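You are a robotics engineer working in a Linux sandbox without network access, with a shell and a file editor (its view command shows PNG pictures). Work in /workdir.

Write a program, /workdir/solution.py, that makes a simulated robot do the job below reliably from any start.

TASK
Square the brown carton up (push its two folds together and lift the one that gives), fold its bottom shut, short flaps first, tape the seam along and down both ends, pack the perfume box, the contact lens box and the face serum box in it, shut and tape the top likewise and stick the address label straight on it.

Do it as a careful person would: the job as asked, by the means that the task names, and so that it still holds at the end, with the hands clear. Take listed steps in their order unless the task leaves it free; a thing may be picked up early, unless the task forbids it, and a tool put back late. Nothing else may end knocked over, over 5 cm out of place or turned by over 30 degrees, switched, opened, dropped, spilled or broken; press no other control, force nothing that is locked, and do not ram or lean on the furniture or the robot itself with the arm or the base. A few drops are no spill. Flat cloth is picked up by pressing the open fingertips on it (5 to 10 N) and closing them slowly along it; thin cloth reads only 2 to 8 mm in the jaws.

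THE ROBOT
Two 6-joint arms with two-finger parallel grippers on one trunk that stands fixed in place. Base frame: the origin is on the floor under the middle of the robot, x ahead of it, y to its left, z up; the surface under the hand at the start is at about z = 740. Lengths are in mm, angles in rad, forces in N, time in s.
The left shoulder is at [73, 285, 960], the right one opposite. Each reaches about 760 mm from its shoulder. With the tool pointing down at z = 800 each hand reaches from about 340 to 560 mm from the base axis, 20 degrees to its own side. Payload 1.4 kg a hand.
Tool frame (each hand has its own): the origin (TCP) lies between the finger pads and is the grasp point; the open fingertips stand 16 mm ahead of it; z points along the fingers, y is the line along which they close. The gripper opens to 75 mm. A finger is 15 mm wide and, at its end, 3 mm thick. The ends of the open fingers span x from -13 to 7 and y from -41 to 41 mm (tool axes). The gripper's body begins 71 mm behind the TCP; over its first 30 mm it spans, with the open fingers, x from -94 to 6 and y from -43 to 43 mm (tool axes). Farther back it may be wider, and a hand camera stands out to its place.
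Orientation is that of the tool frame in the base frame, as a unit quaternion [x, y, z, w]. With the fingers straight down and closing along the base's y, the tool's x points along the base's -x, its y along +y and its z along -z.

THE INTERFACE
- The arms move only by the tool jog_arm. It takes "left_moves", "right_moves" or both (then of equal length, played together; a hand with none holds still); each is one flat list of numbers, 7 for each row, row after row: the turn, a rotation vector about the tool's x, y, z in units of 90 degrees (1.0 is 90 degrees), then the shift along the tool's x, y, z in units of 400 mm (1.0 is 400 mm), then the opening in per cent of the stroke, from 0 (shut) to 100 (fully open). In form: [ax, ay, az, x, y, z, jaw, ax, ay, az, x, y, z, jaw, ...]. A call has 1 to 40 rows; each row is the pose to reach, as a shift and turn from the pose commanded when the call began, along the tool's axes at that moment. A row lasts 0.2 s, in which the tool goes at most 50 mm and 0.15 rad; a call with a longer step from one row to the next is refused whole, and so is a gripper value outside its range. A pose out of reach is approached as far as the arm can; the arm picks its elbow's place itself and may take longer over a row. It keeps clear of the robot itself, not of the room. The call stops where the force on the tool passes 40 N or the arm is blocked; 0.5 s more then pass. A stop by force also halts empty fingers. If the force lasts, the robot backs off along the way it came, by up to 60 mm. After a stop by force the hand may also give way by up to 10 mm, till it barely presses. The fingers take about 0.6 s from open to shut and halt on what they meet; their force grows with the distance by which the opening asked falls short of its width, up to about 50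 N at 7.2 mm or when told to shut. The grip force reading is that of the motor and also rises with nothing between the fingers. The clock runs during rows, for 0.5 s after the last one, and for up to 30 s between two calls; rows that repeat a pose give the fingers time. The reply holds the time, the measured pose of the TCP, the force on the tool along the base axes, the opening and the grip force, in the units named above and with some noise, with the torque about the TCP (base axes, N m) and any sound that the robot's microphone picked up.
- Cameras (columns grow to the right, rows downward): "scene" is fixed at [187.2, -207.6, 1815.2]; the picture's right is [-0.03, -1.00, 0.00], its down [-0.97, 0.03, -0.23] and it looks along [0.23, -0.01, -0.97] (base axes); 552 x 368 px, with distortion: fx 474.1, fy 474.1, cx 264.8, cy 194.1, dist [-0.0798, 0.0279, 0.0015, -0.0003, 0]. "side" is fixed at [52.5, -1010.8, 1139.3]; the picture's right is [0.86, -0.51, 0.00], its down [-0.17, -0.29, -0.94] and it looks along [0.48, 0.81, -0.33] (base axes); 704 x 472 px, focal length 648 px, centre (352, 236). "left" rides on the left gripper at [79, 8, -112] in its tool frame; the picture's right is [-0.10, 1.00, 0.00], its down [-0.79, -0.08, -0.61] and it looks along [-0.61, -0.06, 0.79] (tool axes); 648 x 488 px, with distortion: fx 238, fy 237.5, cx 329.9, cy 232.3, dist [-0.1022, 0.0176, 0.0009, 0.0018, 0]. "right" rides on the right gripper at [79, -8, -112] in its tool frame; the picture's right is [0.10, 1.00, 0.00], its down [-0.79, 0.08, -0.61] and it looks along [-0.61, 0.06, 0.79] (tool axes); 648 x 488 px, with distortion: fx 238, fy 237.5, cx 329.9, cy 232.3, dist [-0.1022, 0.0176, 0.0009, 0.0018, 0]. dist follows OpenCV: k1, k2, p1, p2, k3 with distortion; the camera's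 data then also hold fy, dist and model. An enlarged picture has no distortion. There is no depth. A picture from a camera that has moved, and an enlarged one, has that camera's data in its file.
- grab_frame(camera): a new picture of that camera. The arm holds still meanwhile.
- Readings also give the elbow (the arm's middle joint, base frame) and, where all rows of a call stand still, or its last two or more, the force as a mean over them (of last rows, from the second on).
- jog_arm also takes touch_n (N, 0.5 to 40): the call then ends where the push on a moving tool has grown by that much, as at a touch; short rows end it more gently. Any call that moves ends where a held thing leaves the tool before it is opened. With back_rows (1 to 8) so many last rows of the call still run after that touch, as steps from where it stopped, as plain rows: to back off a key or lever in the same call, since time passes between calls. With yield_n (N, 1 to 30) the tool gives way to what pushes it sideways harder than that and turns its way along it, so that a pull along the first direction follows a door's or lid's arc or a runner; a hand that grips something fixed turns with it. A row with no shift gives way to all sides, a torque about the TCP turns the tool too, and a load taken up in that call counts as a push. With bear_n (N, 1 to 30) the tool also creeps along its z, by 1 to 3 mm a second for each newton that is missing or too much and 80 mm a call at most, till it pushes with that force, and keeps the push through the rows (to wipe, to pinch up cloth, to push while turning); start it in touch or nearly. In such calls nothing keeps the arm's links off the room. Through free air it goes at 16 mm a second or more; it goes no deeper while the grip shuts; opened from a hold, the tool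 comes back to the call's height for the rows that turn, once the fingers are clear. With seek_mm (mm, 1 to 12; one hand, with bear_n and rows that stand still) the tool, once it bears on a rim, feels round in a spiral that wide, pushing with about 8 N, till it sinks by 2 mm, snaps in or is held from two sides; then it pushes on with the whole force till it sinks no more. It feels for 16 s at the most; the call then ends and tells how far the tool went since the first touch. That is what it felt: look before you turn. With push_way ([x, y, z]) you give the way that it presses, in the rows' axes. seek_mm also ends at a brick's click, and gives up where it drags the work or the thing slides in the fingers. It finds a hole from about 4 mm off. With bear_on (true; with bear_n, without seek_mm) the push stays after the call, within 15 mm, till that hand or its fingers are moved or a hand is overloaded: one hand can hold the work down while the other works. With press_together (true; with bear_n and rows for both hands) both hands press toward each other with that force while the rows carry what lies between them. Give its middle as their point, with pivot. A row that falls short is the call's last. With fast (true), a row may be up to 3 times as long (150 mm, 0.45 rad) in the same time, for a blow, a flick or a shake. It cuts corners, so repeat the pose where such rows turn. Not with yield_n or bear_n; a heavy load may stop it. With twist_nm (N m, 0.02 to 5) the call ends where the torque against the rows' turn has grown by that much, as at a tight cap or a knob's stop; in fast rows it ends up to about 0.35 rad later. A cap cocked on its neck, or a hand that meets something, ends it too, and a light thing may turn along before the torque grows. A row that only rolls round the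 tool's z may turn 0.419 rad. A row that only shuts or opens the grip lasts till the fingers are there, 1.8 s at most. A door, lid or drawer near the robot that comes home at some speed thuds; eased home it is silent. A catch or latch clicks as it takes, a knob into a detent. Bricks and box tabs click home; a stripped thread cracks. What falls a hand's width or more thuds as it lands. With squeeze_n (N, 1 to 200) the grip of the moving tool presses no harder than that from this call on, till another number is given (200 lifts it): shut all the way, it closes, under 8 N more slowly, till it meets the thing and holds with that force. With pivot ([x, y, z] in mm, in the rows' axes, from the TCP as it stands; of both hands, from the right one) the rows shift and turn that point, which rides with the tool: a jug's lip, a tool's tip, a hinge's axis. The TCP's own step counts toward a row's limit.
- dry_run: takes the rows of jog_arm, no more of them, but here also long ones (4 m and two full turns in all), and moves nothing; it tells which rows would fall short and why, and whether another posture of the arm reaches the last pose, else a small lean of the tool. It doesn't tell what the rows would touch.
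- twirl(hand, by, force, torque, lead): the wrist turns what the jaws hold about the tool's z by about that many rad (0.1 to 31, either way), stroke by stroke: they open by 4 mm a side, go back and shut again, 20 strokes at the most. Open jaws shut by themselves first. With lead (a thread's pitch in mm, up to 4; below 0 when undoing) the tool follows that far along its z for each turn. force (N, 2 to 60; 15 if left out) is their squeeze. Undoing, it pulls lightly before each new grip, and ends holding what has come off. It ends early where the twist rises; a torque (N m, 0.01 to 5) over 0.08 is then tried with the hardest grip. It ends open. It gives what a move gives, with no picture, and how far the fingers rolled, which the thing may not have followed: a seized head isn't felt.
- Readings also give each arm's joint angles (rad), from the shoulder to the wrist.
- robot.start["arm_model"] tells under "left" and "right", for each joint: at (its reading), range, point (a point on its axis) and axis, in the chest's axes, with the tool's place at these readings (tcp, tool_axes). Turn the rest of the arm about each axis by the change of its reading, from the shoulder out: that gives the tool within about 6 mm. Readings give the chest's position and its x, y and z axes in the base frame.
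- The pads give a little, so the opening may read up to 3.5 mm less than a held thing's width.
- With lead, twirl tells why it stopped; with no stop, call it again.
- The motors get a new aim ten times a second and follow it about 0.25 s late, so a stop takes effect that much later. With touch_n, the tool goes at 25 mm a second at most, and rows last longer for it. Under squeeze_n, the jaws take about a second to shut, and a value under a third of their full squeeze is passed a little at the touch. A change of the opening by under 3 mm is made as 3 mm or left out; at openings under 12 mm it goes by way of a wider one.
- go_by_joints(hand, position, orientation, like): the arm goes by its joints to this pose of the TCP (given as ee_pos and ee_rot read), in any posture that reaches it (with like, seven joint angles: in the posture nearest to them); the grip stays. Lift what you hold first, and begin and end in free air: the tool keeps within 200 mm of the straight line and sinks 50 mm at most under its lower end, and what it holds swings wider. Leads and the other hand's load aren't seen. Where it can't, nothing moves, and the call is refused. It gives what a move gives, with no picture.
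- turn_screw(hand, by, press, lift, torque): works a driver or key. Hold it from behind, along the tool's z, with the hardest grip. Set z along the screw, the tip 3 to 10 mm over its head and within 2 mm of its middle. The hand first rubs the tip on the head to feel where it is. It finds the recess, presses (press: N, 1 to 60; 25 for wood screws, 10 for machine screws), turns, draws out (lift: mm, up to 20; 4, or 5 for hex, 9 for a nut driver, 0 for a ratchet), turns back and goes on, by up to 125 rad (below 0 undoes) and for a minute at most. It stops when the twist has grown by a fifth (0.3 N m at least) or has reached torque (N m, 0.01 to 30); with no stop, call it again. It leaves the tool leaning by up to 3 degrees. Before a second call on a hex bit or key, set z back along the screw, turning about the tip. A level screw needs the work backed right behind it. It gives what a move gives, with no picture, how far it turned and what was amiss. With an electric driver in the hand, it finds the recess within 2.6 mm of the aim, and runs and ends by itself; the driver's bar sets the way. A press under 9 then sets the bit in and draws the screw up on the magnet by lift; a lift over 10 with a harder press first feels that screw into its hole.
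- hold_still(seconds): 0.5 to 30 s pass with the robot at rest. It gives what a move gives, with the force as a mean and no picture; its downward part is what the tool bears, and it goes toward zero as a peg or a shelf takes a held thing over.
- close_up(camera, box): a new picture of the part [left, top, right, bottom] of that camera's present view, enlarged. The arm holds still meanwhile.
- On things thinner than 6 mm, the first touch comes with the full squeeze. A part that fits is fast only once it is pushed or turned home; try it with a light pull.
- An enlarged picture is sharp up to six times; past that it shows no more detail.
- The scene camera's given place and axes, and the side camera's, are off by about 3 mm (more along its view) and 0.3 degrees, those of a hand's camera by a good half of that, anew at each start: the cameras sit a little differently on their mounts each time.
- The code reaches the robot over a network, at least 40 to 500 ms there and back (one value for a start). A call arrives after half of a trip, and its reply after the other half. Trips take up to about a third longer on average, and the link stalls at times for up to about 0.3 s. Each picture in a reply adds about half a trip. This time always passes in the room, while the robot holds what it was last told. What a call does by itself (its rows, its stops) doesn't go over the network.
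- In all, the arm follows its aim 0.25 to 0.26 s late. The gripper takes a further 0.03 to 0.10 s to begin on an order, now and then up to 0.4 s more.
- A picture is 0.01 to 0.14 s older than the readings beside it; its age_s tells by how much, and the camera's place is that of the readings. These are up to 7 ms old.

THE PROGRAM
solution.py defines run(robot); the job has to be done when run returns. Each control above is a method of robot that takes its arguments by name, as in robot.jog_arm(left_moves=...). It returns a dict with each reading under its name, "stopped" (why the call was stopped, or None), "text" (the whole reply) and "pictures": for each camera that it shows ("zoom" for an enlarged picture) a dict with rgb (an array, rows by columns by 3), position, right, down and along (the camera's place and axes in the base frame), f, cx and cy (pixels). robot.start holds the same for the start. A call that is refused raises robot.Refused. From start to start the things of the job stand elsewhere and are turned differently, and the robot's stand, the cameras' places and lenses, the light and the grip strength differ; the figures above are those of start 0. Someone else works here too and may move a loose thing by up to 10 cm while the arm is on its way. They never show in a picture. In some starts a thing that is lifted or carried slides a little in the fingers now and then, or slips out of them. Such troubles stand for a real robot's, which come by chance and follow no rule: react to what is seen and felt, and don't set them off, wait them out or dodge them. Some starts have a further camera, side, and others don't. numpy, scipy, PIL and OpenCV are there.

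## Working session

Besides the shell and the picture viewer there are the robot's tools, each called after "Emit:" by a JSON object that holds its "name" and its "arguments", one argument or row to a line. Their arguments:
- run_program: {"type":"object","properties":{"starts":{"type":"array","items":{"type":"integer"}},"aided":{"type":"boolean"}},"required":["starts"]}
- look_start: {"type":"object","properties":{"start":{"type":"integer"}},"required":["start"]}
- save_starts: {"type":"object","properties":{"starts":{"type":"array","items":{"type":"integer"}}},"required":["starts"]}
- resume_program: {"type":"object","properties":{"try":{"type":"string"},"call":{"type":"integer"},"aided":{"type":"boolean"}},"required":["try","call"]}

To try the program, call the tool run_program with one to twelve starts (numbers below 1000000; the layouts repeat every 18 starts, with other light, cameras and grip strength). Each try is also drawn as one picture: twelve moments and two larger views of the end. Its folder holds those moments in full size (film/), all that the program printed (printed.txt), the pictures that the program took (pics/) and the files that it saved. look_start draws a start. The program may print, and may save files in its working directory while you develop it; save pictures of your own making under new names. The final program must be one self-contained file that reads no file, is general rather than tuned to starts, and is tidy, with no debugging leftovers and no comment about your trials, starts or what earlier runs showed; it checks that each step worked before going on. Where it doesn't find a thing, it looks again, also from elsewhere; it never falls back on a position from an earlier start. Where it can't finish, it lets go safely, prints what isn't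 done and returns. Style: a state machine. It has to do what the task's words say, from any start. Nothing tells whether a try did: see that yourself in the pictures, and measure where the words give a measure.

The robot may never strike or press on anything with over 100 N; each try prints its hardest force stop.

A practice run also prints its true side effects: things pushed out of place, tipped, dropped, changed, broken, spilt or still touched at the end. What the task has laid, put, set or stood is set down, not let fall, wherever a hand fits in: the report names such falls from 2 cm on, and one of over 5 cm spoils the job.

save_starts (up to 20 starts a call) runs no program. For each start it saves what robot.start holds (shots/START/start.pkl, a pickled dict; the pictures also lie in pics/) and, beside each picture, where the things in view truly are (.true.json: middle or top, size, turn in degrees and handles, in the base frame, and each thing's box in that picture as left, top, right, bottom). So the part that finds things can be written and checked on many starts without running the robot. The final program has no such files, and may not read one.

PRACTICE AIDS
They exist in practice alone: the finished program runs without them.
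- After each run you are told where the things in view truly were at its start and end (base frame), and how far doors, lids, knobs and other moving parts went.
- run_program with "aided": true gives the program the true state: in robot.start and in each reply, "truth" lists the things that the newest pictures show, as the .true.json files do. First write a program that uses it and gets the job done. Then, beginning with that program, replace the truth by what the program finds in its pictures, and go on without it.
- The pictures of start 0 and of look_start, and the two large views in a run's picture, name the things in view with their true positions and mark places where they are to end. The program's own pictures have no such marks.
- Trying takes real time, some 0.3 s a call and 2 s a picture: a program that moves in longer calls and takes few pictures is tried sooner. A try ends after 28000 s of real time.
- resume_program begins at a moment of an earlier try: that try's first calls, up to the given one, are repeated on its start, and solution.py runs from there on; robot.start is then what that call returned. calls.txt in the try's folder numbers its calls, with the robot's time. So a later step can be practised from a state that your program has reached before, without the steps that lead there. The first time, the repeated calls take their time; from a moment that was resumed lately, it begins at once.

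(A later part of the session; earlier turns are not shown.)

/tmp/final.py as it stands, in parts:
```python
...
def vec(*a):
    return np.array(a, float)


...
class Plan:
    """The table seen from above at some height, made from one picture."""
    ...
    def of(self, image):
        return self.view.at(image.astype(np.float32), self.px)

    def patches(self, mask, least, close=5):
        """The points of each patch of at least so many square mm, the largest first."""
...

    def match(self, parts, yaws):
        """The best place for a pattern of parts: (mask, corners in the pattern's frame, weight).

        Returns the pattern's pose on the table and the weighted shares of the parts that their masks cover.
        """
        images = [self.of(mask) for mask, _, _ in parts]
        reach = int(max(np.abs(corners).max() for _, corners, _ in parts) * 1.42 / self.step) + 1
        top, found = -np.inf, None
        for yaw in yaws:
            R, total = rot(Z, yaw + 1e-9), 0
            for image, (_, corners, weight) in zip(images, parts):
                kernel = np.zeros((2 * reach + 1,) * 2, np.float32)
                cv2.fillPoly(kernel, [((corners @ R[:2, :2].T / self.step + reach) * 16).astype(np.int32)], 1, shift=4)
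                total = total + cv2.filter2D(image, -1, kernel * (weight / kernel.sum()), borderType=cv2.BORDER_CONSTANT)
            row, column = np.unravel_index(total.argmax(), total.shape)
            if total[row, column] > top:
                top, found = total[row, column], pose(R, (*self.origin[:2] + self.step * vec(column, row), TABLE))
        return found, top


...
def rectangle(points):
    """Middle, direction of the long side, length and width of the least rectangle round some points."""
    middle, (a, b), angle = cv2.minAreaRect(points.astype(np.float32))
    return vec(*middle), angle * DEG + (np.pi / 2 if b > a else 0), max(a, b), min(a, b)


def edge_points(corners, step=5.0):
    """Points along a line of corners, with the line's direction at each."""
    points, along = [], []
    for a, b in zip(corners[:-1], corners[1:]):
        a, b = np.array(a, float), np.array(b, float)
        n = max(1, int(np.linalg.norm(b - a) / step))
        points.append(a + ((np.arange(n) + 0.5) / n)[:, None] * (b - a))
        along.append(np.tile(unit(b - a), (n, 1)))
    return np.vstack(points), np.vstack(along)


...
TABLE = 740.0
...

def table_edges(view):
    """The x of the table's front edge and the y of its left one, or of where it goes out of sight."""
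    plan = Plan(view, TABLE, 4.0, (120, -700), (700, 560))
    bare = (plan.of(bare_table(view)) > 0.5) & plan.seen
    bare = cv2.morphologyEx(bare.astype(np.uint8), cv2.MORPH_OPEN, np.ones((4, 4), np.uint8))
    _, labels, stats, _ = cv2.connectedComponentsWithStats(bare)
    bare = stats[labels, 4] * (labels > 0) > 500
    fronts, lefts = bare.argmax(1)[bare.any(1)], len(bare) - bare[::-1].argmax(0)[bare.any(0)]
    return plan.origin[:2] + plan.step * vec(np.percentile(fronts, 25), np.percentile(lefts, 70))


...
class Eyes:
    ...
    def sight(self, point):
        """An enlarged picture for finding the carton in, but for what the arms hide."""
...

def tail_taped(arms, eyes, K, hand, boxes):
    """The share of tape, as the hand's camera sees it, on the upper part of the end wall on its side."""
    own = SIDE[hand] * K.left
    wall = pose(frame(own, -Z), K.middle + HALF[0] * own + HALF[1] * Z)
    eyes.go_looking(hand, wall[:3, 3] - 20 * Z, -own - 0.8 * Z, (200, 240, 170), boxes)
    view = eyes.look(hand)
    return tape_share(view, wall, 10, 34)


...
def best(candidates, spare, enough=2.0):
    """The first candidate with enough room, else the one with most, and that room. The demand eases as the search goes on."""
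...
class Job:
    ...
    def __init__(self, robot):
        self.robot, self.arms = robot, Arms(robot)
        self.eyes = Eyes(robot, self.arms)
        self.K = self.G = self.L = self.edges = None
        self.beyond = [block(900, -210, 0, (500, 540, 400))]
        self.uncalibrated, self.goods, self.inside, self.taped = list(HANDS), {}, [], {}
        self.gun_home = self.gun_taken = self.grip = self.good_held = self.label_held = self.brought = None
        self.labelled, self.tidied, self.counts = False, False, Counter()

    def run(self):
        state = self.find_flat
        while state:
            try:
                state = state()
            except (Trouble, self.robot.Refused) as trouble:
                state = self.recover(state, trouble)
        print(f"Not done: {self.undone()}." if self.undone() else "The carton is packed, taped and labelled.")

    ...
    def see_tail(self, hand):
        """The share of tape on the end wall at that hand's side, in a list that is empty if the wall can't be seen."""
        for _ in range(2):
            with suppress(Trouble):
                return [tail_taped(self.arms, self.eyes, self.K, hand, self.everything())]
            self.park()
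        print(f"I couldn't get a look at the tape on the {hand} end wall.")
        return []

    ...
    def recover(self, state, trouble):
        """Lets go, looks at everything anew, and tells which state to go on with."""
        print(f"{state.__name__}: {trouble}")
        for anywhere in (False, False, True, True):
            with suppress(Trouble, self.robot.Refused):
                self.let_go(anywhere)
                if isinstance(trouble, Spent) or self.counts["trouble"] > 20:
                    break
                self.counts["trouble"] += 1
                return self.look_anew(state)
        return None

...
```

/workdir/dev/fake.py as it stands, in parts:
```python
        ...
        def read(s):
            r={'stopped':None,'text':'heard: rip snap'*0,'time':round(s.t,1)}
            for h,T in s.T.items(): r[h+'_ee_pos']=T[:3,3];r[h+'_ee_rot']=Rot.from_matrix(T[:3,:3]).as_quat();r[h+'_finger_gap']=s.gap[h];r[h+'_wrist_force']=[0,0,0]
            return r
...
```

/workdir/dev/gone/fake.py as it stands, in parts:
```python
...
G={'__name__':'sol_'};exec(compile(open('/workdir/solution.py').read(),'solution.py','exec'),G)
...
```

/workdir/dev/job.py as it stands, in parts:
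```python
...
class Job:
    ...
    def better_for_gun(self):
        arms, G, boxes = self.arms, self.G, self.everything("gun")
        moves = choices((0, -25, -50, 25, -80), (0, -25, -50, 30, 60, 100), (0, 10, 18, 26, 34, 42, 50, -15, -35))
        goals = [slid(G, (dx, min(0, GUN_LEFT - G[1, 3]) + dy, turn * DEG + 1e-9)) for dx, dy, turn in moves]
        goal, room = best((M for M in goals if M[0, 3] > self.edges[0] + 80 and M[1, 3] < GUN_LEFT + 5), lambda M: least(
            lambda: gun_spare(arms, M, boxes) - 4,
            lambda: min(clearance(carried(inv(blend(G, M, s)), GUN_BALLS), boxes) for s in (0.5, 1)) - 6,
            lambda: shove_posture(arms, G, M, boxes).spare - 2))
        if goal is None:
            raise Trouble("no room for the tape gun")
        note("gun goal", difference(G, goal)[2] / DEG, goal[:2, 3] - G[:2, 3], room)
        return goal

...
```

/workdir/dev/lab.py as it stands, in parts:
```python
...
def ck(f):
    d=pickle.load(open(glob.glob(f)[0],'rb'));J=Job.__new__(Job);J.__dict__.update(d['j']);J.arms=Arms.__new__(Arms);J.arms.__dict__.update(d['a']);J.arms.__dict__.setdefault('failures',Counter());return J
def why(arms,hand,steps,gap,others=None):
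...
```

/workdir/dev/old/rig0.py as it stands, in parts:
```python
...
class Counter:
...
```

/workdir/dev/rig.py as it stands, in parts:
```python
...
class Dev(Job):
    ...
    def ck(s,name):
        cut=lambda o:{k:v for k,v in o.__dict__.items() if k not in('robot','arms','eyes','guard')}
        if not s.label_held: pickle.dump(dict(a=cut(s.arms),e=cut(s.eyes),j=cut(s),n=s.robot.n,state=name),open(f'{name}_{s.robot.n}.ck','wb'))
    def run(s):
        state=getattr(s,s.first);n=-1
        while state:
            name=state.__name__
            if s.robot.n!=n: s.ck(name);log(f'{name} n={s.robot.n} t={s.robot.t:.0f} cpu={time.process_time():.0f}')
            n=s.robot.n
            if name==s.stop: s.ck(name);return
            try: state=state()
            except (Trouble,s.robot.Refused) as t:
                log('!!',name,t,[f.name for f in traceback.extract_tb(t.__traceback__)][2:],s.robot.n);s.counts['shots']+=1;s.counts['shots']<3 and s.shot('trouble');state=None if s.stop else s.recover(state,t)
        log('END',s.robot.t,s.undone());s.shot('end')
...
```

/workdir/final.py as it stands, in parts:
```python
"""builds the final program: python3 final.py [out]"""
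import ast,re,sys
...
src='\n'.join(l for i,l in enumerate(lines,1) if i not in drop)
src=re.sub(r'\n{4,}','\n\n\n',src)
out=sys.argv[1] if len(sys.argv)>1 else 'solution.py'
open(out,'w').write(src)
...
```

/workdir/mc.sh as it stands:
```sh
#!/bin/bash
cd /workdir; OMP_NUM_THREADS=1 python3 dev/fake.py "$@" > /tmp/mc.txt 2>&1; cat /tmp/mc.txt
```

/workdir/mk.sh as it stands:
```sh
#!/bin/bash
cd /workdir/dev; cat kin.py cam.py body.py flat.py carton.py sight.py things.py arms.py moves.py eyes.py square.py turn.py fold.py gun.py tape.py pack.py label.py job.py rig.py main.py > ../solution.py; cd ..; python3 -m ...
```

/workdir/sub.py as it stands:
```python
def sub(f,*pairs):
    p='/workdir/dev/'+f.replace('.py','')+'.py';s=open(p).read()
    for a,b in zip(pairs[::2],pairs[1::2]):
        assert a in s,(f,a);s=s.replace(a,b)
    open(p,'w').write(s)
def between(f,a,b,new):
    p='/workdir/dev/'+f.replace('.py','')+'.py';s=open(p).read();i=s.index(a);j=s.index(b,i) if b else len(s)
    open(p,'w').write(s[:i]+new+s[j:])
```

```bash
cd /workdir && grep -n "edges" dev/fake.py dev/rig.py dev/job.py | cut -c1-220; grep -n "rectangle\|patches" dev/*.py | cut -c1-120; cat dev/square.py dev/turn.py
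```

```text
dev/fake.py:34:    edges=table_edges(v)+drift[:2]+N_(4,4);G['table_edges']=lambda v:edges;G['HANDLE_GAP']=(-1,80);G['fit_gun']=lambda v,g,*a:(g,1);G['fit_grip']=lambda v,g,*a:(g,1);G['fit_good']=lambda v,n,b:(b,1)
dev/fake.py:35:    G['seam_taped']=G['tail_taped']=G['label_slant']=lambda *a:1;G['shows']=lambda v,m,p:(float(p[0,2]>800 or p[:,0].min()>edges[0] and p[:,1].max()<edges[1]),1);G['keep']=lambda *a:0;G['bare_table']=lambd
dev/fake.py:76:            if M[0,3]>edges[0]+50 and clearance(carried(inv(M),balls),J.everything(name))>3: log('!! someone',name,M[:2,3]);return M
dev/rig.py:42:        s.arms=Arms.__new__(Arms);s.arms.__dict__.update(d['a']);s.arms.__dict__.setdefault('failures',Counter());s.arms.robot=r;s.arms.guard=s.guard if s.edges is not None else None
dev/job.py:55:        self.K = self.G = self.L = self.edges = None
dev/job.py:81:        if self.edges is None:
dev/job.py:122:            raise Trouble("the flat carton's edges aren't clear")
dev/job.py:167:        return self.edges[0] - min(T[0, 3] - np.abs(T[0, :3]) @ half for T, half in K.panels())
dev/job.py:242:        goal, room = best((M for M in goals if M[0, 3] > self.edges[0] + 80 and M[1, 3] < GUN_LEFT + 5), lambda M: least(
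dev/job.py:294:            return least(lambda: S[0, 3] - self.edges[0] - 60, lambda: min(clearance(box_balls(M, half), boxes) for M in (midway, S)) + 4,
dev/job.py:353:        self.edges = table_edges(self.eyes.look("scene"))
dev/job.py:613:        if self.edges is None:
dev/cam.py:96:    def patches(self, mask, least, close=5):
dev/cam.py:134:def rectangle(points):
dev/cam.py:135:    """Middle, direction of the long side, length and width of the least rectangle round some points."""
dev/things.py:20:    """Points on a rectangle of a thing."""

# ---------------------------------------------------------------- sliding the flat carton and squaring it up

FLAT_SKEW, FLAT_TOP, SLACK = 2.0, 10.0, 7.0
PRESS_AT, FOLD_AT = {LEFT: -80.0, RIGHT: 90.0}, {LEFT: -109.0, RIGHT: 264.0}
# The left fingers are shut. The right ones are a little open: the outer one pushes and the inner one stays over the fold.
FOLD_GAP = {LEFT: 0.0, RIGHT: 20.0}
EDGE = {LEFT: vec(-1.5, -3, 16), RIGHT: vec(-1.5, -FOLD_GAP[RIGHT] / 2, 16)}


def opened(C, skew=FLAT_SKEW):
    """The flat carton at C, with its walls raised to so many degrees."""
    K = Carton(C, skew * DEG)
    return K.copy(C @ pose(np.eye(3), BOARD / 2 * Z - K.wall(0)[0]))


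def flat_frame(K):
    """The frame of the flat carton that a lying one came from."""
    return K.T @ pose(np.eye(3), K.wall(0)[0] - BOARD / 2 * Z)


def over_flat(C, hand, pitch, lean):
    return C[:3, :3] @ down(90, pitch, -SIDE[hand] * lean)


def slide_way(K, N, boxes):
    """The flat's poses on the way from K to N that has most room, and that room."""
    A, B = flat_frame(K), flat_frame(N)
    corners = [blend(A, B, 0.5)] + [pose(M[:3, :3], (P[0, 3], Q[1, 3], TABLE)) for M in (A, B) for P, Q in ((A, B), (B, A))]
    ways = [[blend(P, Q, s) for P, Q in ((A, via), (via, B)) for s in (0.25, 0.5, 0.75, 1)] for via in corners]
    rooms = [min(10, *(carton_room(opened(C), boxes) for C in way[1:])) for way in ways]
    return [A] + ways[int(np.argmax(rooms))], max(rooms)


def press_posture(arms, way, hand, boxes):
    """Shut fingertips on top of the flat; at(number of the flat's pose on its way, height)."""

    def at(option, n, up=0):
        pitches, lean, near, inset = option
        R = over_flat(way[n], hand, np.interp(n, (0, 8), pitches), lean)
        return placed(R, apply(way[n], (PRESS_AT[hand] + inset, -near, FLAT_TOP + up)))

    def steps(at):
        pulling = [shifted(at(n), 15 * unit((at(n) - at(n - 3))[:3, 3] + 1e-6)) for n in (4, 8)]
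        return [(at(*stop), boxes, []) for stop in ((0, 45), (0, 0), (4, 0), (8, 0), (8, 45))] + [(T, [], []) for T in pulling]

    options = choices(((0, 0), (10, 10), (10, 0), (20, 5), (20, 20), (32, 20)), (18, 26, 35), (0, 35, -35), (0, 30, 55, 85))
    return choose(arms, hand, at, options, steps, 0, 10)


def sliding_spare(arms, K, N, boxes):
    way, room = slide_way(K, N, boxes)
    return min(room, *(press_posture(arms, way, h, boxes).spare for h in HANDS)) - 2


def slide(arms, K, N, boxes):
    """Drags the flat carton over the table under the fingertips of both hands, which lead it by their slack."""
    way, _ = slide_way(K, N, boxes)
    at = {h: need(press_posture(arms, way, h, boxes), "slide the carton") for h in HANDS}
    for hand in HANDS:
        arms.grip(hand, 0, squeeze_n=200)
        arms.travel(hand, at[hand](0, 45), boxes + K.panels(), keep=12)
    arms.follow({h: [at[h](0, 3)] for h in HANDS}, 60)
    touch_down(arms, {h: at[h](0) for h in HANDS}, 8)
    drags = {h: np.zeros(3) for h in HANDS}
    for n in [*range(1, 9), 8, 8, 8]:
        aims = {}
        for hand in HANDS:
            T = at[hand](n)
            travel = apply(T, TIP) - apply(at[hand](max(n - 3, 0)), TIP)
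            T = shifted(T, travel * min(2, SLACK / (np.linalg.norm(travel) + 1e-6)))
            drags[hand] = 0.5 * drags[hand] - 0.4 * arms.miss(hand, T) * (1, 1, 0)
            drags[hand] *= min(1, 6 / (np.linalg.norm(drags[hand]) + 1e-6))
            aims[hand] = [bearing(arms, hand, T, drags[hand] - 8 * Z)]
        arms.follow(aims, 60)
    note("slid", *[arms.miss(h, at[h](8)) for h in HANDS])
    arms.follow({h: [arms.at(h), shifted(arms.at(h), 45 * Z)] for h in HANDS}, 50)


def fold_place(skew):
    """Where the right fold is, in the flat's frame, and the way out to it from the hinge of the wall that carries it."""
    out = vec(np.cos(skew * DEG), 0, np.sin(skew * DEG))
    return vec(LONG / 2, -20, BOARD) + WIDE * out, out


def edge_posture(arms, C, hand, boxes):
    """A fingertip with its inner edge at a point in the flat's frame; at(point, lean)."""

    def at(option, point, lean=30):
        pitch, growth = option
        R = over_flat(C, hand, pitch + growth * np.clip((point[2] - 60) / 90 + max(105 - point[0], 0) / 100, 0, 1), lean)
        return placed(R, apply(C, point), EDGE[hand])

    def steps(at):
        start = vec(FOLD_AT[hand], -20, 6)
        later = [at(fold_place(a)[0]) for a in (45, 90, 135)] if hand == RIGHT else [at(start + d, 42) for d in (0, vec(-40, 0, 40))]
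        loaded = arms.exerting(hand, at(start), (TIP, 24 * SIDE[hand] * C[:3, 0]))
        return [(T, boxes, []) for T in (at(start + 45 * Z), at(start), *later)] + [(shifted(loaded, 25 * Z), [], [])]

    return choose(arms, hand, at, choices((0, 8, 15), (0, 12, 24) if hand == RIGHT else (0,)), steps, FOLD_GAP[hand], 12)


def squaring_spare(arms, K, boxes):
    C = flat_frame(K)
    spare = [edge_posture(arms, C, h, boxes).spare - 4 for h in HANDS]
    return min(spare + [carton_room(opened(C, a), boxes) - 8 for a in (FLAT_SKEW, 90, 135)])


class Squarer:
    """Pushes the two folds together, the left hand standing on the table as a stop, and lifts the right one.

    Heights are reckoned from where the right fingertips touch the table.
    """

    def __init__(self, arms, K, boxes):
        self.arms, self.K, self.C, self.boxes = arms, K, flat_frame(K), boxes
        self.at = {h: need(edge_posture(arms, self.C, h, boxes), "square the carton") for h in HANDS}
        self.zero, self.trim, self.stop = np.zeros(3), 0.0, True

    def tip(self, hand):
        return apply(inv(self.C) @ self.arms.at(hand), EDGE[hand])

    def fold(self):
        """The right fingertips' distance from the hinge, and the wall's angle that this place means."""
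        d = self.tip(RIGHT) - self.zero - (fold_place(0)[0] - WIDE * X)
        return np.hypot(d[0], d[2]), np.arctan2(d[2], d[0]) / DEG

    def lead(self, point, force, speed=40):
        """Aims the right fingertips at a point, with a force in the flat's axes; the left ones push back."""
        arms, R = self.arms, self.C[:3, :3]
        aims = {RIGHT: [arms.exerting(RIGHT, self.at[RIGHT](point + self.trim * Z), (EDGE[RIGHT], R @ force))]}
        if self.stop:
            here, lean = self.tip(LEFT), np.interp(point[0], (110, 190), (42, 30))
            aims[LEFT] = [arms.exerting(LEFT, self.at[LEFT]((here[0], -20, here[2]), lean), (EDGE[LEFT], R @ vec(-force[0], 0, -8)))]
        arms.follow(aims, speed)

    def swing(self, skew, push, lift):
        """Takes the fold along its arc, pushing toward the hinge."""
        point, out = fold_place(skew)
        self.lead(point + self.zero + (self.fold()[0] - WIDE) * out, lift * np.cross(out, Y) - push * out)
        if skew in (35, 95, 136): note("fold", skew, self.fold(), self.arms.force(RIGHT) @ self.C[:3, :3])

    def set_hands(self):
        arms, starts = self.arms, {h: vec(FOLD_AT[h], -20, 7) for h in HANDS}
        for hand, point in starts.items():
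            arms.grip(hand, FOLD_GAP[hand], squeeze_n=200)
            arms.travel(hand, self.at[hand](point + 45 * Z), self.boxes + self.K.panels(), keep=12)
        goals = {h: self.at[h](point) for h, point in starts.items()}
        arms.follow({h: [T] for h, T in goals.items()}, 50)
        arms.settle(goals, 1.5)
        touch_down(arms, goals, 6)
        self.zero[2] = self.tip(RIGHT)[2] - 1.5
        note("touch", self.tip(LEFT), self.tip(RIGHT))
        if max(abs(self.zero[2]), abs(self.tip(LEFT)[2] - 3)) > 8:
            raise Trouble("the fingertips didn't find the table beside the folds")

    def crack(self, height, push):
        """Pushes the folds together with the right fingertips at that height, and lifts. Tells whether the walls rose."""
        level = self.zero[2] + height
        self.lead(vec(FOLD_AT[RIGHT], -20, level + 2), np.zeros(3))
        for force in (0, 0, 1.5, 3, 3, 3, 3):
            self.lead(vec(self.tip(RIGHT)[0] if force else FOLD_AT[RIGHT] - 2, -20, level), -force * X)
            self.trim += 0.7 * np.clip(level - self.tip(RIGHT)[2], -2, 2)
        for force in (7, 12, push, push):
            self.lead(vec(self.tip(RIGHT)[0], -20, level), -force * X)
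        self.trim, self.zero[0] = 0.0, self.tip(RIGHT)[0] - (LONG / 2 + WIDE)
        note("pushed", height, push, self.tip(LEFT), self.tip(RIGHT), self.arms.gap(RIGHT))
        for skew in (5, 9, 14, 20, 27, 35):
            self.swing(skew, push, 0.6)
        if 135 < self.fold()[0] < 157:
            return True
        for skew in (24, 12, 3):
            self.swing(skew, 5, 0)
        return False

    def square(self):
        arms = self.arms
        self.set_hands()
        if not any(self.crack(*attempt) for attempt in ((9.3, 19), (10.6, 23), (8.2, 23))):
            raise Trouble("neither fold gave")
        for skew, push in ((42, 14), (50, 10), (59, 8), (68, 8), (77, 8), (86, 9), (95, 10)):
            self.swing(skew, push, 1.5)
        self.stop, here = False, self.tip(LEFT)
        arms.move(LEFT, *[self.at[LEFT](here + vec(-u, 0, z), 42) for u, z in ((0, 1), (15, 6), (50, 40))], speed=60)
        arms.travel(LEFT, PARK[LEFT], self.boxes + opened(self.C, 98).panels(), guarded=False)
        for skew, push in ((103, 8), (111, 6), (119, 5), (127, 4), (133, 4), (136, 4)):
            self.swing(skew, push, 2)
        arms.rest(8)
        for skew in (130, 120, 110, 100):
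            self.swing(skew, 3, 0)
        arms.shift(RIGHT, 45 * Z, speed=40)

# ---------------------------------------------------------------- carrying the carton between the fingertips

TIP_CORNERS = np.array([(x, y, 16) for x in (-8, 5) for y in (-3, 3)], float)
CLAMP = 14.0


def at_wall(hand, point, yaw, half, lean, way):
    """Shut fingertips so far to the hand's side of a point, on the level axis that is turned by yaw."""
    far, left = rot(Z, yaw * DEG + 1e-9).T[:2]
    own = SIDE[hand] * left
    away = own * np.cos(way * DEG) - far * np.sin(way * DEG)
    R = leaning(away, lean, np.cross(Z, away) * SIDE[hand])
    corner = TIP_CORNERS[np.argmax(TIP_CORNERS @ R.T @ (1e-3 * R[:, 0] - own))]
    return placed(R, point + own * half, corner)


def clamping(arms, hand, T, yaw, force):
    return arms.exerting(hand, T, (TIP, -force * SIDE[hand] * rot(Z, yaw * DEG + 1e-9)[:, 1]))


def tumbled(K):
    """The carton with its near side turned up."""
    return K.set_down(turned(K.T, K.left, np.pi / 2, K.middle))


def carry_way(K, N):
    """The carton's states on the way from K to N, and the point in it that the fingertips' axis goes through.

    To lay the carton down, that axis is near one long wall: the carton's own weight tips it while it is lifted,
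    and it comes down on the arc round its lid's lower edge.
    """
    stations = [K.moved(*(K.middle + s * (N.middle - K.middle))[:2], K.yaw + s * (N.yaw - K.yaw)) for s in (0, 0.5, 1)]
    if K.lying == N.lying:
        return [K, *[M.copy(shifted(M.T, 20 * Z)) for M in stations], N], K.T[:3, :3].T @ (28 * Z)
    hub = K.T[:3, :3].T @ (-38 * K.far - 6 * Z)
    edge = N.middle - (WALL_HALF[0] + FLAP) * N.far - HALF[2] * Z
    landing = [N.copy(turned(N.T, N.left, 1e-9 - a * DEG, edge)) for a in (30, 20, 10, 0)]
    first, last = apply(K.T, hub) + 15 * K.far, apply(landing[0].T, hub) + 8 * Z
    first[2] = last[2]
    hanging = [K.copy(placed(rot(M.left, tilt * DEG) @ M.T[:3, :3], first + s * (last - first), hub))
               for M, s, tilt in zip(stations, (0, 0.5, 1), (55, 80, 80))]
    return [K, *hanging, *landing], hub


def carry_posture(arms, K, N, hand, boxes, across):
    """For carrying the carton from K to N by its short walls, or across by its long ones; at(station, gap, force)."""
    way, hub = carry_way(K, N)

    def at(option, n, gap=0, force=0):
        yaw = way[n].yaw - 90 * np.sign(K.yaw) * across
        T = at_wall(hand, apply(way[n].T, hub), yaw, HALF[2 * across] + gap, *option)
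        return clamping(arms, hand, T, yaw, force) if force else T

    def steps(at):
        return ([(at(n, 22), boxes + way[n].panels(), []) for n in (0, -1)]
                + [(at(n), boxes, way[n].panels()) for n in (0, 2, -1)]
                + [(at(n, 0, CLAMP), [], []) for n in (1, 3)])

    return choose(arms, hand, at, choices((42, 48, 36, 55, 62), (15, 0, 30, 45, -15, 60)), steps, 0, 8)


def carry_postures(arms, K, N, boxes):
    """Both hands' postures: on the long walls only where the carton is turned too far for the short ones."""
    def spare(postures):
        return min(posture.spare for posture in postures.values())

    usual = {h: carry_posture(arms, K, N, h, boxes, False) for h in HANDS}
    if spare(usual) >= 0 or abs(K.yaw) < 45 or N.lying:
        return usual
    return max(usual, {h: carry_posture(arms, K, N, h, boxes, True) for h in HANDS}, key=spare)


def carry_spare(arms, K, N, boxes):
    room = min(carton_room(M, boxes) for M in carry_way(K, N)[0][1:])
    return min(room - 3, *(posture.spare - 2 for posture in carry_postures(arms, K, N, boxes).values()))


def carry(arms, K, N, boxes):
    """Lifts the carton between the two hands and sets it down as N."""
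    way, _ = carry_way(K, N)
    at = {h: need(posture, "carry the carton") for h, posture in carry_postures(arms, K, N, boxes).items()}

    def go(stations, force, speed, gap=0):
        arms.follow({h: [at[h](n, gap, force) for n in stations] for h in HANDS}, speed, 0.4)

    for hand in HANDS:
        arms.grip(hand, 0, squeeze_n=200)
        arms.travel(hand, at[hand](0, 22), boxes + K.panels(), keep=12)
    go([0], 0, 40)
    go([0], CLAMP, 30)
    go([1], CLAMP, 30)
    go([2, 3], CLAMP, 70)
    go(range(4, len(way)), CLAMP, 40)
    go([-1], 0, 40)
    go([-1], 0, 50, 22)

# ---------------------------------------------------------------- standing the open carton up by a flap

HOOK_BEND = 22.0


def flap_way(K, N, pitch):
    """The carton's states, as (carton, bend of the pinched flap): tipped on its far edge by a finger, then carried."""
    if K.lying:
        end = -int(np.sign(K.T[:3, 1] @ K.far))
        crease, _, way, out = K.flap(-end, K.facing(-Z))
        edge = apply(K.T, crease + FLAP * way * (abs(way[1]) > 0.5) + BOARD / 2 * out)
        tilt = max(pitch - HOOK_BEND, 1)
        hooked = [(K.copy(turned(K.T, K.left, a * DEG + 1e-9, edge)), a - pitch) for a in (0, tilt / 2, tilt)]
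    else:
        hooked, tilt = [(K, 0)] * 3, 90
    way = []
    for s in (0.02, 0.12, 0.25, 0.4, 0.55, 0.7, 0.85, 1):
        M = K.set_down(blend(hooked[-1][0].T, N.T, s))
        way.append((M.copy(shifted(M.T, 9 * Z)), min(0, tilt + s * (90 - tilt) - pitch)))
    return hooked + way + [(N, 0)]


def flap_room(way, boxes):
    """The carton's room on such a way, less what it may stray from it once it has left its place."""
    late = [M for M, _ in way[6:11]]
    late += [A.copy(blend(A.T, B.T, 0.5)) for A, B in zip(late, late[1:]) if way[0][0].lying]
    return min(*(carton_room(M, boxes) - 3 for M, _ in way[2:6]), *(carton_room(M, boxes) - (16 if way[0][0].lying else 6) for M in late))


def flap_posture(arms, K, N, hand, boxes):
    """A pinch on a long flap that takes the carton from K to N; at(station, back)."""
    end, i = N.upper, N.facing(N.far if K.lying else -N.far)
    ways = {pitch: flap_way(K, N, pitch) for pitch in ((30, 40, 50) if K.lying else (0,))}
    rooms = {pitch: flap_room(way, boxes) for pitch, way in ways.items()}
    pitches = [pitch for pitch in ways if rooms[pitch] >= min(0, max(rooms.values()))]

    def at(option, n, back=0):
        pitch, lean, aside, flip = option
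        M, bend = ways[pitch][n]
        angle = K.flaps[end][i] + (bend * DEG if n > 2 else 0)
        crease, along, way, out = M.flap(end, i, angle)
        rim = crease + way * FLAP
        _, _, way, out = M.flap(end, i, K.flaps[end][i] + bend * DEG)
        own = along * np.sign(M.T[:3, :3] @ along @ K.left) * SIDE[hand]
        z = -way * np.cos(lean * DEG) - own * np.sin(lean * DEG)
        under = (20, 28, 28)[n] if n < 3 and K.lying else 0
        return M.T @ placed(frame(z, flip * own), rim + way * (back - 28) + own * aside + out * under)

    def steps(at):
        stations = [(0, 55)] + [(n, 0) for n in (0, 2, 4, 6, 8, 10, 11)] + [(11, 45)]
        return [(at(n, back), boxes, ways[at.args[0][0]][n][0].without((end, i))) for n, back in stations]

    if rooms[pitches[0]] < -10:
        return Posture(rooms[pitches[0]], None)
    found = choose(arms, hand, at, choices(pitches, (35, 45, 25, 55), (40, 55, 20), (1, -1)), steps, 50, 10)
    return Posture(min(found.spare, rooms[found.at.args[0][0]] + 4), found.at)


def flap_spare(arms, K, N, boxes):
    return max(flap_posture(arms, K, N, h, boxes).spare for h in HANDS) - 2


def carry_by_flap(arms, K, N, boxes):
    """Takes the open carton by a long flap and stands it down as N."""
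    postures = {h: flap_posture(arms, K, N, h, boxes) for h in HANDS}
    hand = max(HANDS, key=lambda h: postures[h].spare)
    at = need(postures[hand], "take the carton by a flap")
    note("by flap", hand, at.args[0], postures[hand].spare)
    arms.grip(hand, 60, squeeze_n=200)
    arms.travel(hand, at(0, 55), boxes + K.panels(), keep=10)
    arms.move(hand, at(0), at(1), at(2), speed=50)
    arms.grip(hand, 0, squeeze_n=30)
    if not 0.6 < arms.gap(hand) < 6:
        raise Trouble(f"the {hand} hand didn't get hold of the flap")
    arms.move(hand, *[at(n) for n in range(3, 11)], speed=70, spin=0.4)
    note("carried", arms.miss(hand))
    back = np.zeros(3)
    if arms.miss(hand)[2] > 15:
        back = -35 * N.far
        arms.move(hand, shifted(at(10), 70 * Z), shifted(at(10), 70 * Z + back), shifted(at(10), back), speed=50)
    arms.move(hand, shifted(at(11), back), speed=25)
    note("down", arms.miss(hand), arms.force(hand))
    arms.grip(hand, 40, squeeze_n=200)
    arms.move(hand, shifted(at(11, 45), back), speed=60)
```

```bash
cd /workdir && cat > /tmp/e.py <<'E'
from sub import *
import re
between('cam','    def patches(','    def match(','')
between('cam','def rectangle(','def edge_points(','')
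sub('things','''def table_edges(view):
    """The x of the table's front edge and the y of its left one, or of where it goes out of sight."""''','''def table_front(view):
    """The x of the table's front edge."""''',
'''    fronts, lefts = bare.argmax(1)[bare.any(1)], len(bare) - bare[::-1].argmax(0)[bare.any(0)]
    return plan.origin[:2] + plan.step * vec(np.percentile(fronts, 25), np.percentile(lefts, 70))
''','''    return plan.origin[0] + plan.step * np.percentile(bare.argmax(1)[bare.any(1)], 25)
''')
s=open('dev/job.py').read()
s=s.replace('self.edges[0]','self.front').replace('self.edges','self.front').replace('table_edges','table_front')
s=s.replace('tail_taped(self.arms, self.eyes','tail_taped(self.eyes')
s=s.replace('goal, room = best((M for M in goals','goal, _ = best((M for M in goals').replace('goal[:2, 3] - G[:2, 3], room)','goal[:2, 3] - G[:2, 3])')
open('dev/job.py','w').write(s)
sub('tape','def tail_taped(arms, eyes,','def tail_taped(eyes,')
sub('job','''        self.labelled, self.tidied, self.counts = False, False, Counter()
''','''        self.labelled, self.tidied, self.counts = False, False, Counter()
        # A fit to a picture that shows too little ends in an error of arithmetic.
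        self.faults = Trouble, robot.Refused, ValueError, IndexError, cv2.error
''','''            except (Trouble, self.robot.Refused) as trouble:''','''            except self.faults as trouble:''',
'''            with suppress(Trouble, self.robot.Refused):
                self.let_go''','''            with suppress(*self.faults):
                self.let_go''')
s=open('dev/rig.py').read()
s=s.replace("s.arms.guard=s.guard if s.edges is not None else None","'edges' in d['j'] and s.__dict__.update(front=None if s.edges is None else s.edges[0]);s.faults=Trouble,robot.Refused,ValueError,IndexError,cv2.error;s.arms.guard=s.guard if s.front is not None else None")
s=s.replace("except (Trouble,s.robot.Refused) as t:","except s.faults as t:").replace("if k not in('robot','arms','eyes','guard')","if k not in('robot','arms','eyes','guard','faults')")
open('dev/rig.py','w').write(s)
s=open('dev/lab.py').read()
s=s.replace("J.arms.__dict__.setdefault('failures',Counter());return J","J.arms.__dict__.setdefault('failures',Counter());'edges' in d['j'] and J.__dict__.update(front=J.edges is not None and J.edges[0]);return J")
open('dev/lab.py','w').write(s)
s=open('dev/fake.py').read()
s=s.replace("edges=table_edges(v)+drift[:2]+N_(4,4);G['table_edges']=lambda v:edges;","edges=table_edges(v)+drift[:2]+N_(4,4);G['table_front']=lambda v:edges[0];")
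i=s.index('\n',s.index('exec('))+1
s=s[:i]+'''def table_edges(view):
    plan = Plan(view, TABLE, 4.0, (120, -700), (700, 560))
    bare = (plan.of(_bare(view)) > 0.5) & plan.seen
    bare = cv2.morphologyEx(bare.astype(np.uint8), cv2.MORPH_OPEN, np.ones((4, 4), np.uint8))
    _, labels, stats, _ = cv2.connectedComponentsWithStats(bare)
    bare = stats[labels, 4] * (labels > 0) > 500
    fronts, lefts = bare.argmax(1)[bare.any(1)], len(bare) - bare[::-1].argmax(0)[bare.any(0)]
    return plan.origin[:2] + plan.step * vec(np.percentile(fronts, 25), np.percentile(lefts, 70))
def _bare(view): return (np.linalg.norm(view.chroma, axis=2) < 0.09) & (view.grey > 0.74)
'''+s[i:]
open('/tmp/fake_new.py','w').write(s)
s=open('final.py').read()
s=s.replace("src=re.sub(r'\\n{4,}'","src=re.sub(r'    def felt\\(.*?\\n\\n','',src,1,re.S)\nsrc=re.sub(r'\\n{4,}'")
open('final.py','w').write(s)
E
PYTHONPATH=. python3 /tmp/e.py; head -24 /tmp/fake_new.py | cut -c1-200; grep -n "edges" /tmp/fake_new.py | cut -c1-80
```

```text
#!/usr/bin/env python3
"""fake.py layouts...: the whole job on an ideal kinematic robot; perception is stubbed."""
import sys,os
from multiprocessing import Pool
def one(case):
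    i=case%18;os.system(f'rm -rf /tmp/fake{case}');os.makedirs(f'/tmp/fake{case}',exist_ok=True);os.chdir(f'/tmp/fake{case}')
    G={'__name__':'sol_'};exec(compile(open('/workdir/solution.py').read(),'solution.py','exec'),G);globals().update(G)
def table_edges(view):
    plan = Plan(view, TABLE, 4.0, (120, -700), (700, 560))
    bare = (plan.of(_bare(view)) > 0.5) & plan.seen
    bare = cv2.morphologyEx(bare.astype(np.uint8), cv2.MORPH_OPEN, np.ones((4, 4), np.uint8))
    _, labels, stats, _ = cv2.connectedComponentsWithStats(bare)
    bare = stats[labels, 4] * (labels > 0) > 500
    fronts, lefts = bare.argmax(1)[bare.any(1)], len(bare) - bare[::-1].argmax(0)[bare.any(0)]
    return plan.origin[:2] + plan.step * vec(np.percentile(fronts, 25), np.percentile(lefts, 70))
def _bare(view): return (np.linalg.norm(view.chroma, axis=2) < 0.09) & (view.grey > 0.74)
    import json
    T={t['name']:t for f in glob.glob(f'/workdir/shots/{i}/pics/*.true.json') for t in json.load(open(f))['things']}
    S=pickle.load(open(f'/workdir/shots/{i}/start.pkl','rb'));v=View(S['pictures']['scene'])
    N=('front','right','back','left');names=['brown carton']+[f'brown carton {n} wall' for n in N[1:]]+[f'brown carton {n} {w} flap' for w in('bottom','top') for n in N]
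    A,B=(np.array(x,float) for x in zip(*[(b[0][:3,3],T[k]['centre']) for b,k in zip(opened(np.eye(4)).panels(),names) if k in T]))
    a0,b0=A-A.mean(0),B-B.mean(0);yaw=np.arctan2((a0[:,0]*b0[:,1]-a0[:,1]*b0[:,0]).sum(),(a0[:,:2]*b0[:,:2]).sum());R=rot(Z,yaw);C=pose(R,(*(B.mean(0)-R@A.mean(0))[:2],TABLE))
    rng=np.random.default_rng(case);nz=float(case>=18);N_=lambda *s:nz*np.clip(rng.normal(0,1,len(s)),-2.2,2.2)*s
    drift=np.r_[N_(6,6),0];C=shifted(C,drift+np.r_[N_(2,2),0])
8:def table_edges(view):
43:    edges=table_edges(v)+drift[:2]+N_(4,4);G['table_front']=lambda v:edges[0]
44:    G['seam_taped']=G['tail_taped']=G['label_slant']=lambda *a:1;G['shows']=l
85:            if M[0,3]>edges[0]+50 and clearance(carried(inv(M),balls),J.every
```

```bash
cd /workdir && python3 - <<'E'
L=open('/tmp/fake_new.py').read().split('\n')
L=L[:4]+L[7:16]+L[4:7]+L[16:]
open('dev/fake.py','w').write('\n'.join(L))
E
./mk.sh && ./mc.sh 9 17 23 35 41 54 | cut -c1-200 | tail -20; python3 final.py && python3 -m py_compile solution.py && grep -n "note(\|keep(\|pickle\|open(\|#" solution.py | grep -v "# -----" | cut -c1-190
```

```text
9 L9 FAIL 0s name);log(f'{name} n={s.robot.n} t={s.robot.t:.0f} cpu={time.process_time():.0f}')
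17 L17 FAIL 0s name);log(f'{name} n={s.robot.n} t={s.robot.t:.0f} cpu={time.process_time():.0f}')
23 L5 FAIL 0s name);log(f'{name} n={s.robot.n} t={s.robot.t:.0f} cpu={time.process_time():.0f}')
35 L17 FAIL 0s name);log(f'{name} n={s.robot.n} t={s.robot.t:.0f} cpu={time.process_time():.0f}')
41 L5 FAIL 0s name);log(f'{name} n={s.robot.n} t={s.robot.t:.0f} cpu={time.process_time():.0f}')
54 L0 FAIL 0s name);log(f'{name} n={s.robot.n} t={s.robot.t:.0f} cpu={time.process_time():.0f}')
undefined set()
unused set()
twice []
3174 lines; longest 140
141:# Colours as (log red/green, log green/blue) against the table's white, and how far they may stray.
360:# Balls (x, y, z, radius) in the tool frame; a finger's y counts from its inner face.
422:# The carton's frame: origin on the table under the middle of the wall that lies undermost, x along
423:# that wall to the right, y toward the top flaps, z up.
718:# The label's frame: origin in its middle, x along it away from the end that overhangs its feeder, z up.
812:# The shapes are drawn on the safe side: where nothing better is to be had, they may overlap by this much.
815:# The trunk: its slab, the arms' mounts and the mast; and the berth that the motors keep round it.
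1327:# The left fingers are shut. The right ones are a little open: the outer one pushes and the inner one stays over the fold.
1888:# The gun's frame: origin on the table under its middle as it lies on its side, x toward its nose, z along the roll's axis.
1895:# Grips for moving it, as (way the camera faces, lean, place along the handle), and ways in which it may slide between the pads.
2256:# Grips on a box, as (pitch, distance from its middle, end toward the camera, roll).
2259:# For each box in turn: where it goes in across the carton, and where the fingers then begin to sweep it aside.
2431:# The pinch's way down, as (back, height), on which the drooping end touches first and then stays.
2493:    # The fingers bend the label's end up as they shut, so the hand goes with it.
2550:# Where the carton may stand for each kind of work, as (x, y, yaw), the likelier places first.
2606:        # A fit to a picture that shows too little ends in an error of arithmetic./workdir/final.py:12: DeprecationWarning: 'count' is passed as positional argument
  src=re.sub(r'    def felt\(.*?\n\n','',src,1,re.S)
```

```bash
cd /workdir && sed -i 's/src,1,re.S)/src,count=1,flags=re.S)/' final.py && tail -22 dev/fake.py | cut -c1-260; grep -n "cut=lambda" dev/rig.py; tail -5 /tmp/fake9/log.txt
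```

```text
        if nz and left[0] and rng.random()<.12:
            left[0]=0;h=box[1];J.goods[name]=shove(box[0],np.array([(x*h[0],0,0,h[1]) for x in(-1,0,1)]),name),h;raise Trouble('gone')
        return pk(arms,eyes,hand,name,box,*a)
    def grasp_(arms,eyes,Gn,*a):
        if nz and left[0] and rng.random()<.12:
            left[0]=0;J.G=shove(Gn,GUN_BALLS,'gun');raise Trouble('gone')
        return gg(arms,eyes,Gn,*a)
    G['pick'],G['grasp_gun']=pick_,grasp_;G['print']=lambda *a,**k:k and print(*a,**k)
    nd=G['need']
    def need_(p,what,least=TIGHT):
        if p.spare<0: log('!! need',what,round(p.spare))
        return nd(p,what,least)
    G['need']=need_
    F=Fake();J=F.job=Off(F);F.T={h:J.arms.sent[h].copy() for h in HANDS};F.gap={h:75 for h in HANDS};F.t=0
    try: J.run()
    except Exception: log('!!',traceback.format_exc()[-600:])
    L=open('log.txt').read().split('\n')
    if os.environ.get('V'): return '\n'.join(l for l in L if not l.startswith(('  . fold','  . roller','  . swing','  . long','  . short')))
    bad=[l[3:].split(" ['")[0] for l in L if l.startswith('!!') and ' gone ' not in l];short=[f'{b}'+(f' x{bad.count(b)}' if bad.count(b)>1 else '') for b in dict.fromkeys(bad)]
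    return f'{case} L{i} {"FAIL " if J.undone() else ""}{F.t:.0f}s '+' | '.join(short)[:330] if J.undone() or any(not b.startswith('someone') for b in bad) else ''
with Pool(min(os.cpu_count(),9),maxtasksperchild=1) as p:
    for r in p.imap(one,[int(x) for x in sys.argv[1:]] or range(18)): r and print(r,flush=True)
45:        cut=lambda o:{k:v for k,v in o.__dict__.items() if k not in('robot','arms','eyes','guard','faults')}
  File "/workdir/dev/fake.py", line 67, in ck
    if not s.label_held: pickle.dump(dict(a={**cut(s.arms),'reading':{k:v for k,v in s.arms.reading.items() if k!='pictures'}},j=cut(s)),open(f'{name}_{s.robot.n}.ck','wb'))
                         ~~~~~~~~~~~^^^^^^^^^^^^^^^^^^^^^^^^^^^^^^^^^^^^^^^^^^^^^^^^^^^^^^^^^^^^^^^^^^^^^^^^^^^^^^^^^^^^^^^^^^^^^^^^^^^^^^^^^^^^^^^^^^^^^^^^^^^^^^^^^^^^^^^^^
_pickle.PicklingError: Can't pickle <class 'sol_.Trouble'>: import of module 'sol_' failed
```

```bash
cd /workdir && sed -n 66p dev/fake.py | cut -c1-200; sed -i "66s/'guard'/'guard','faults'/" dev/fake.py && ./mk.sh && ./mc.sh 9 17 23 35 41 54 | cut -c1-200 | tail -20; python3 final.py && python3 -m py_compile solution.py && cp solution.py final_a.py && tail -3 solution.py; rm -rf /tmp/fake[0-9]*; rm -f runs/095_*/*.ck; df -h /tmp | tail -1
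```

```text
            cut=lambda o:{k:v for k,v in o.__dict__.items() if k not in('robot','arms','eyes','guard','side')}
41 L5 1205s someone perfume box [423.9 346.5] | need carry the carton -2 | need fold a long flap -1
undefined set()
unused set()
twice []
3174 lines; longest 140

def run(robot):
    Job(robot).run()
/dev/vda        252G   20G   62G  25% /
```

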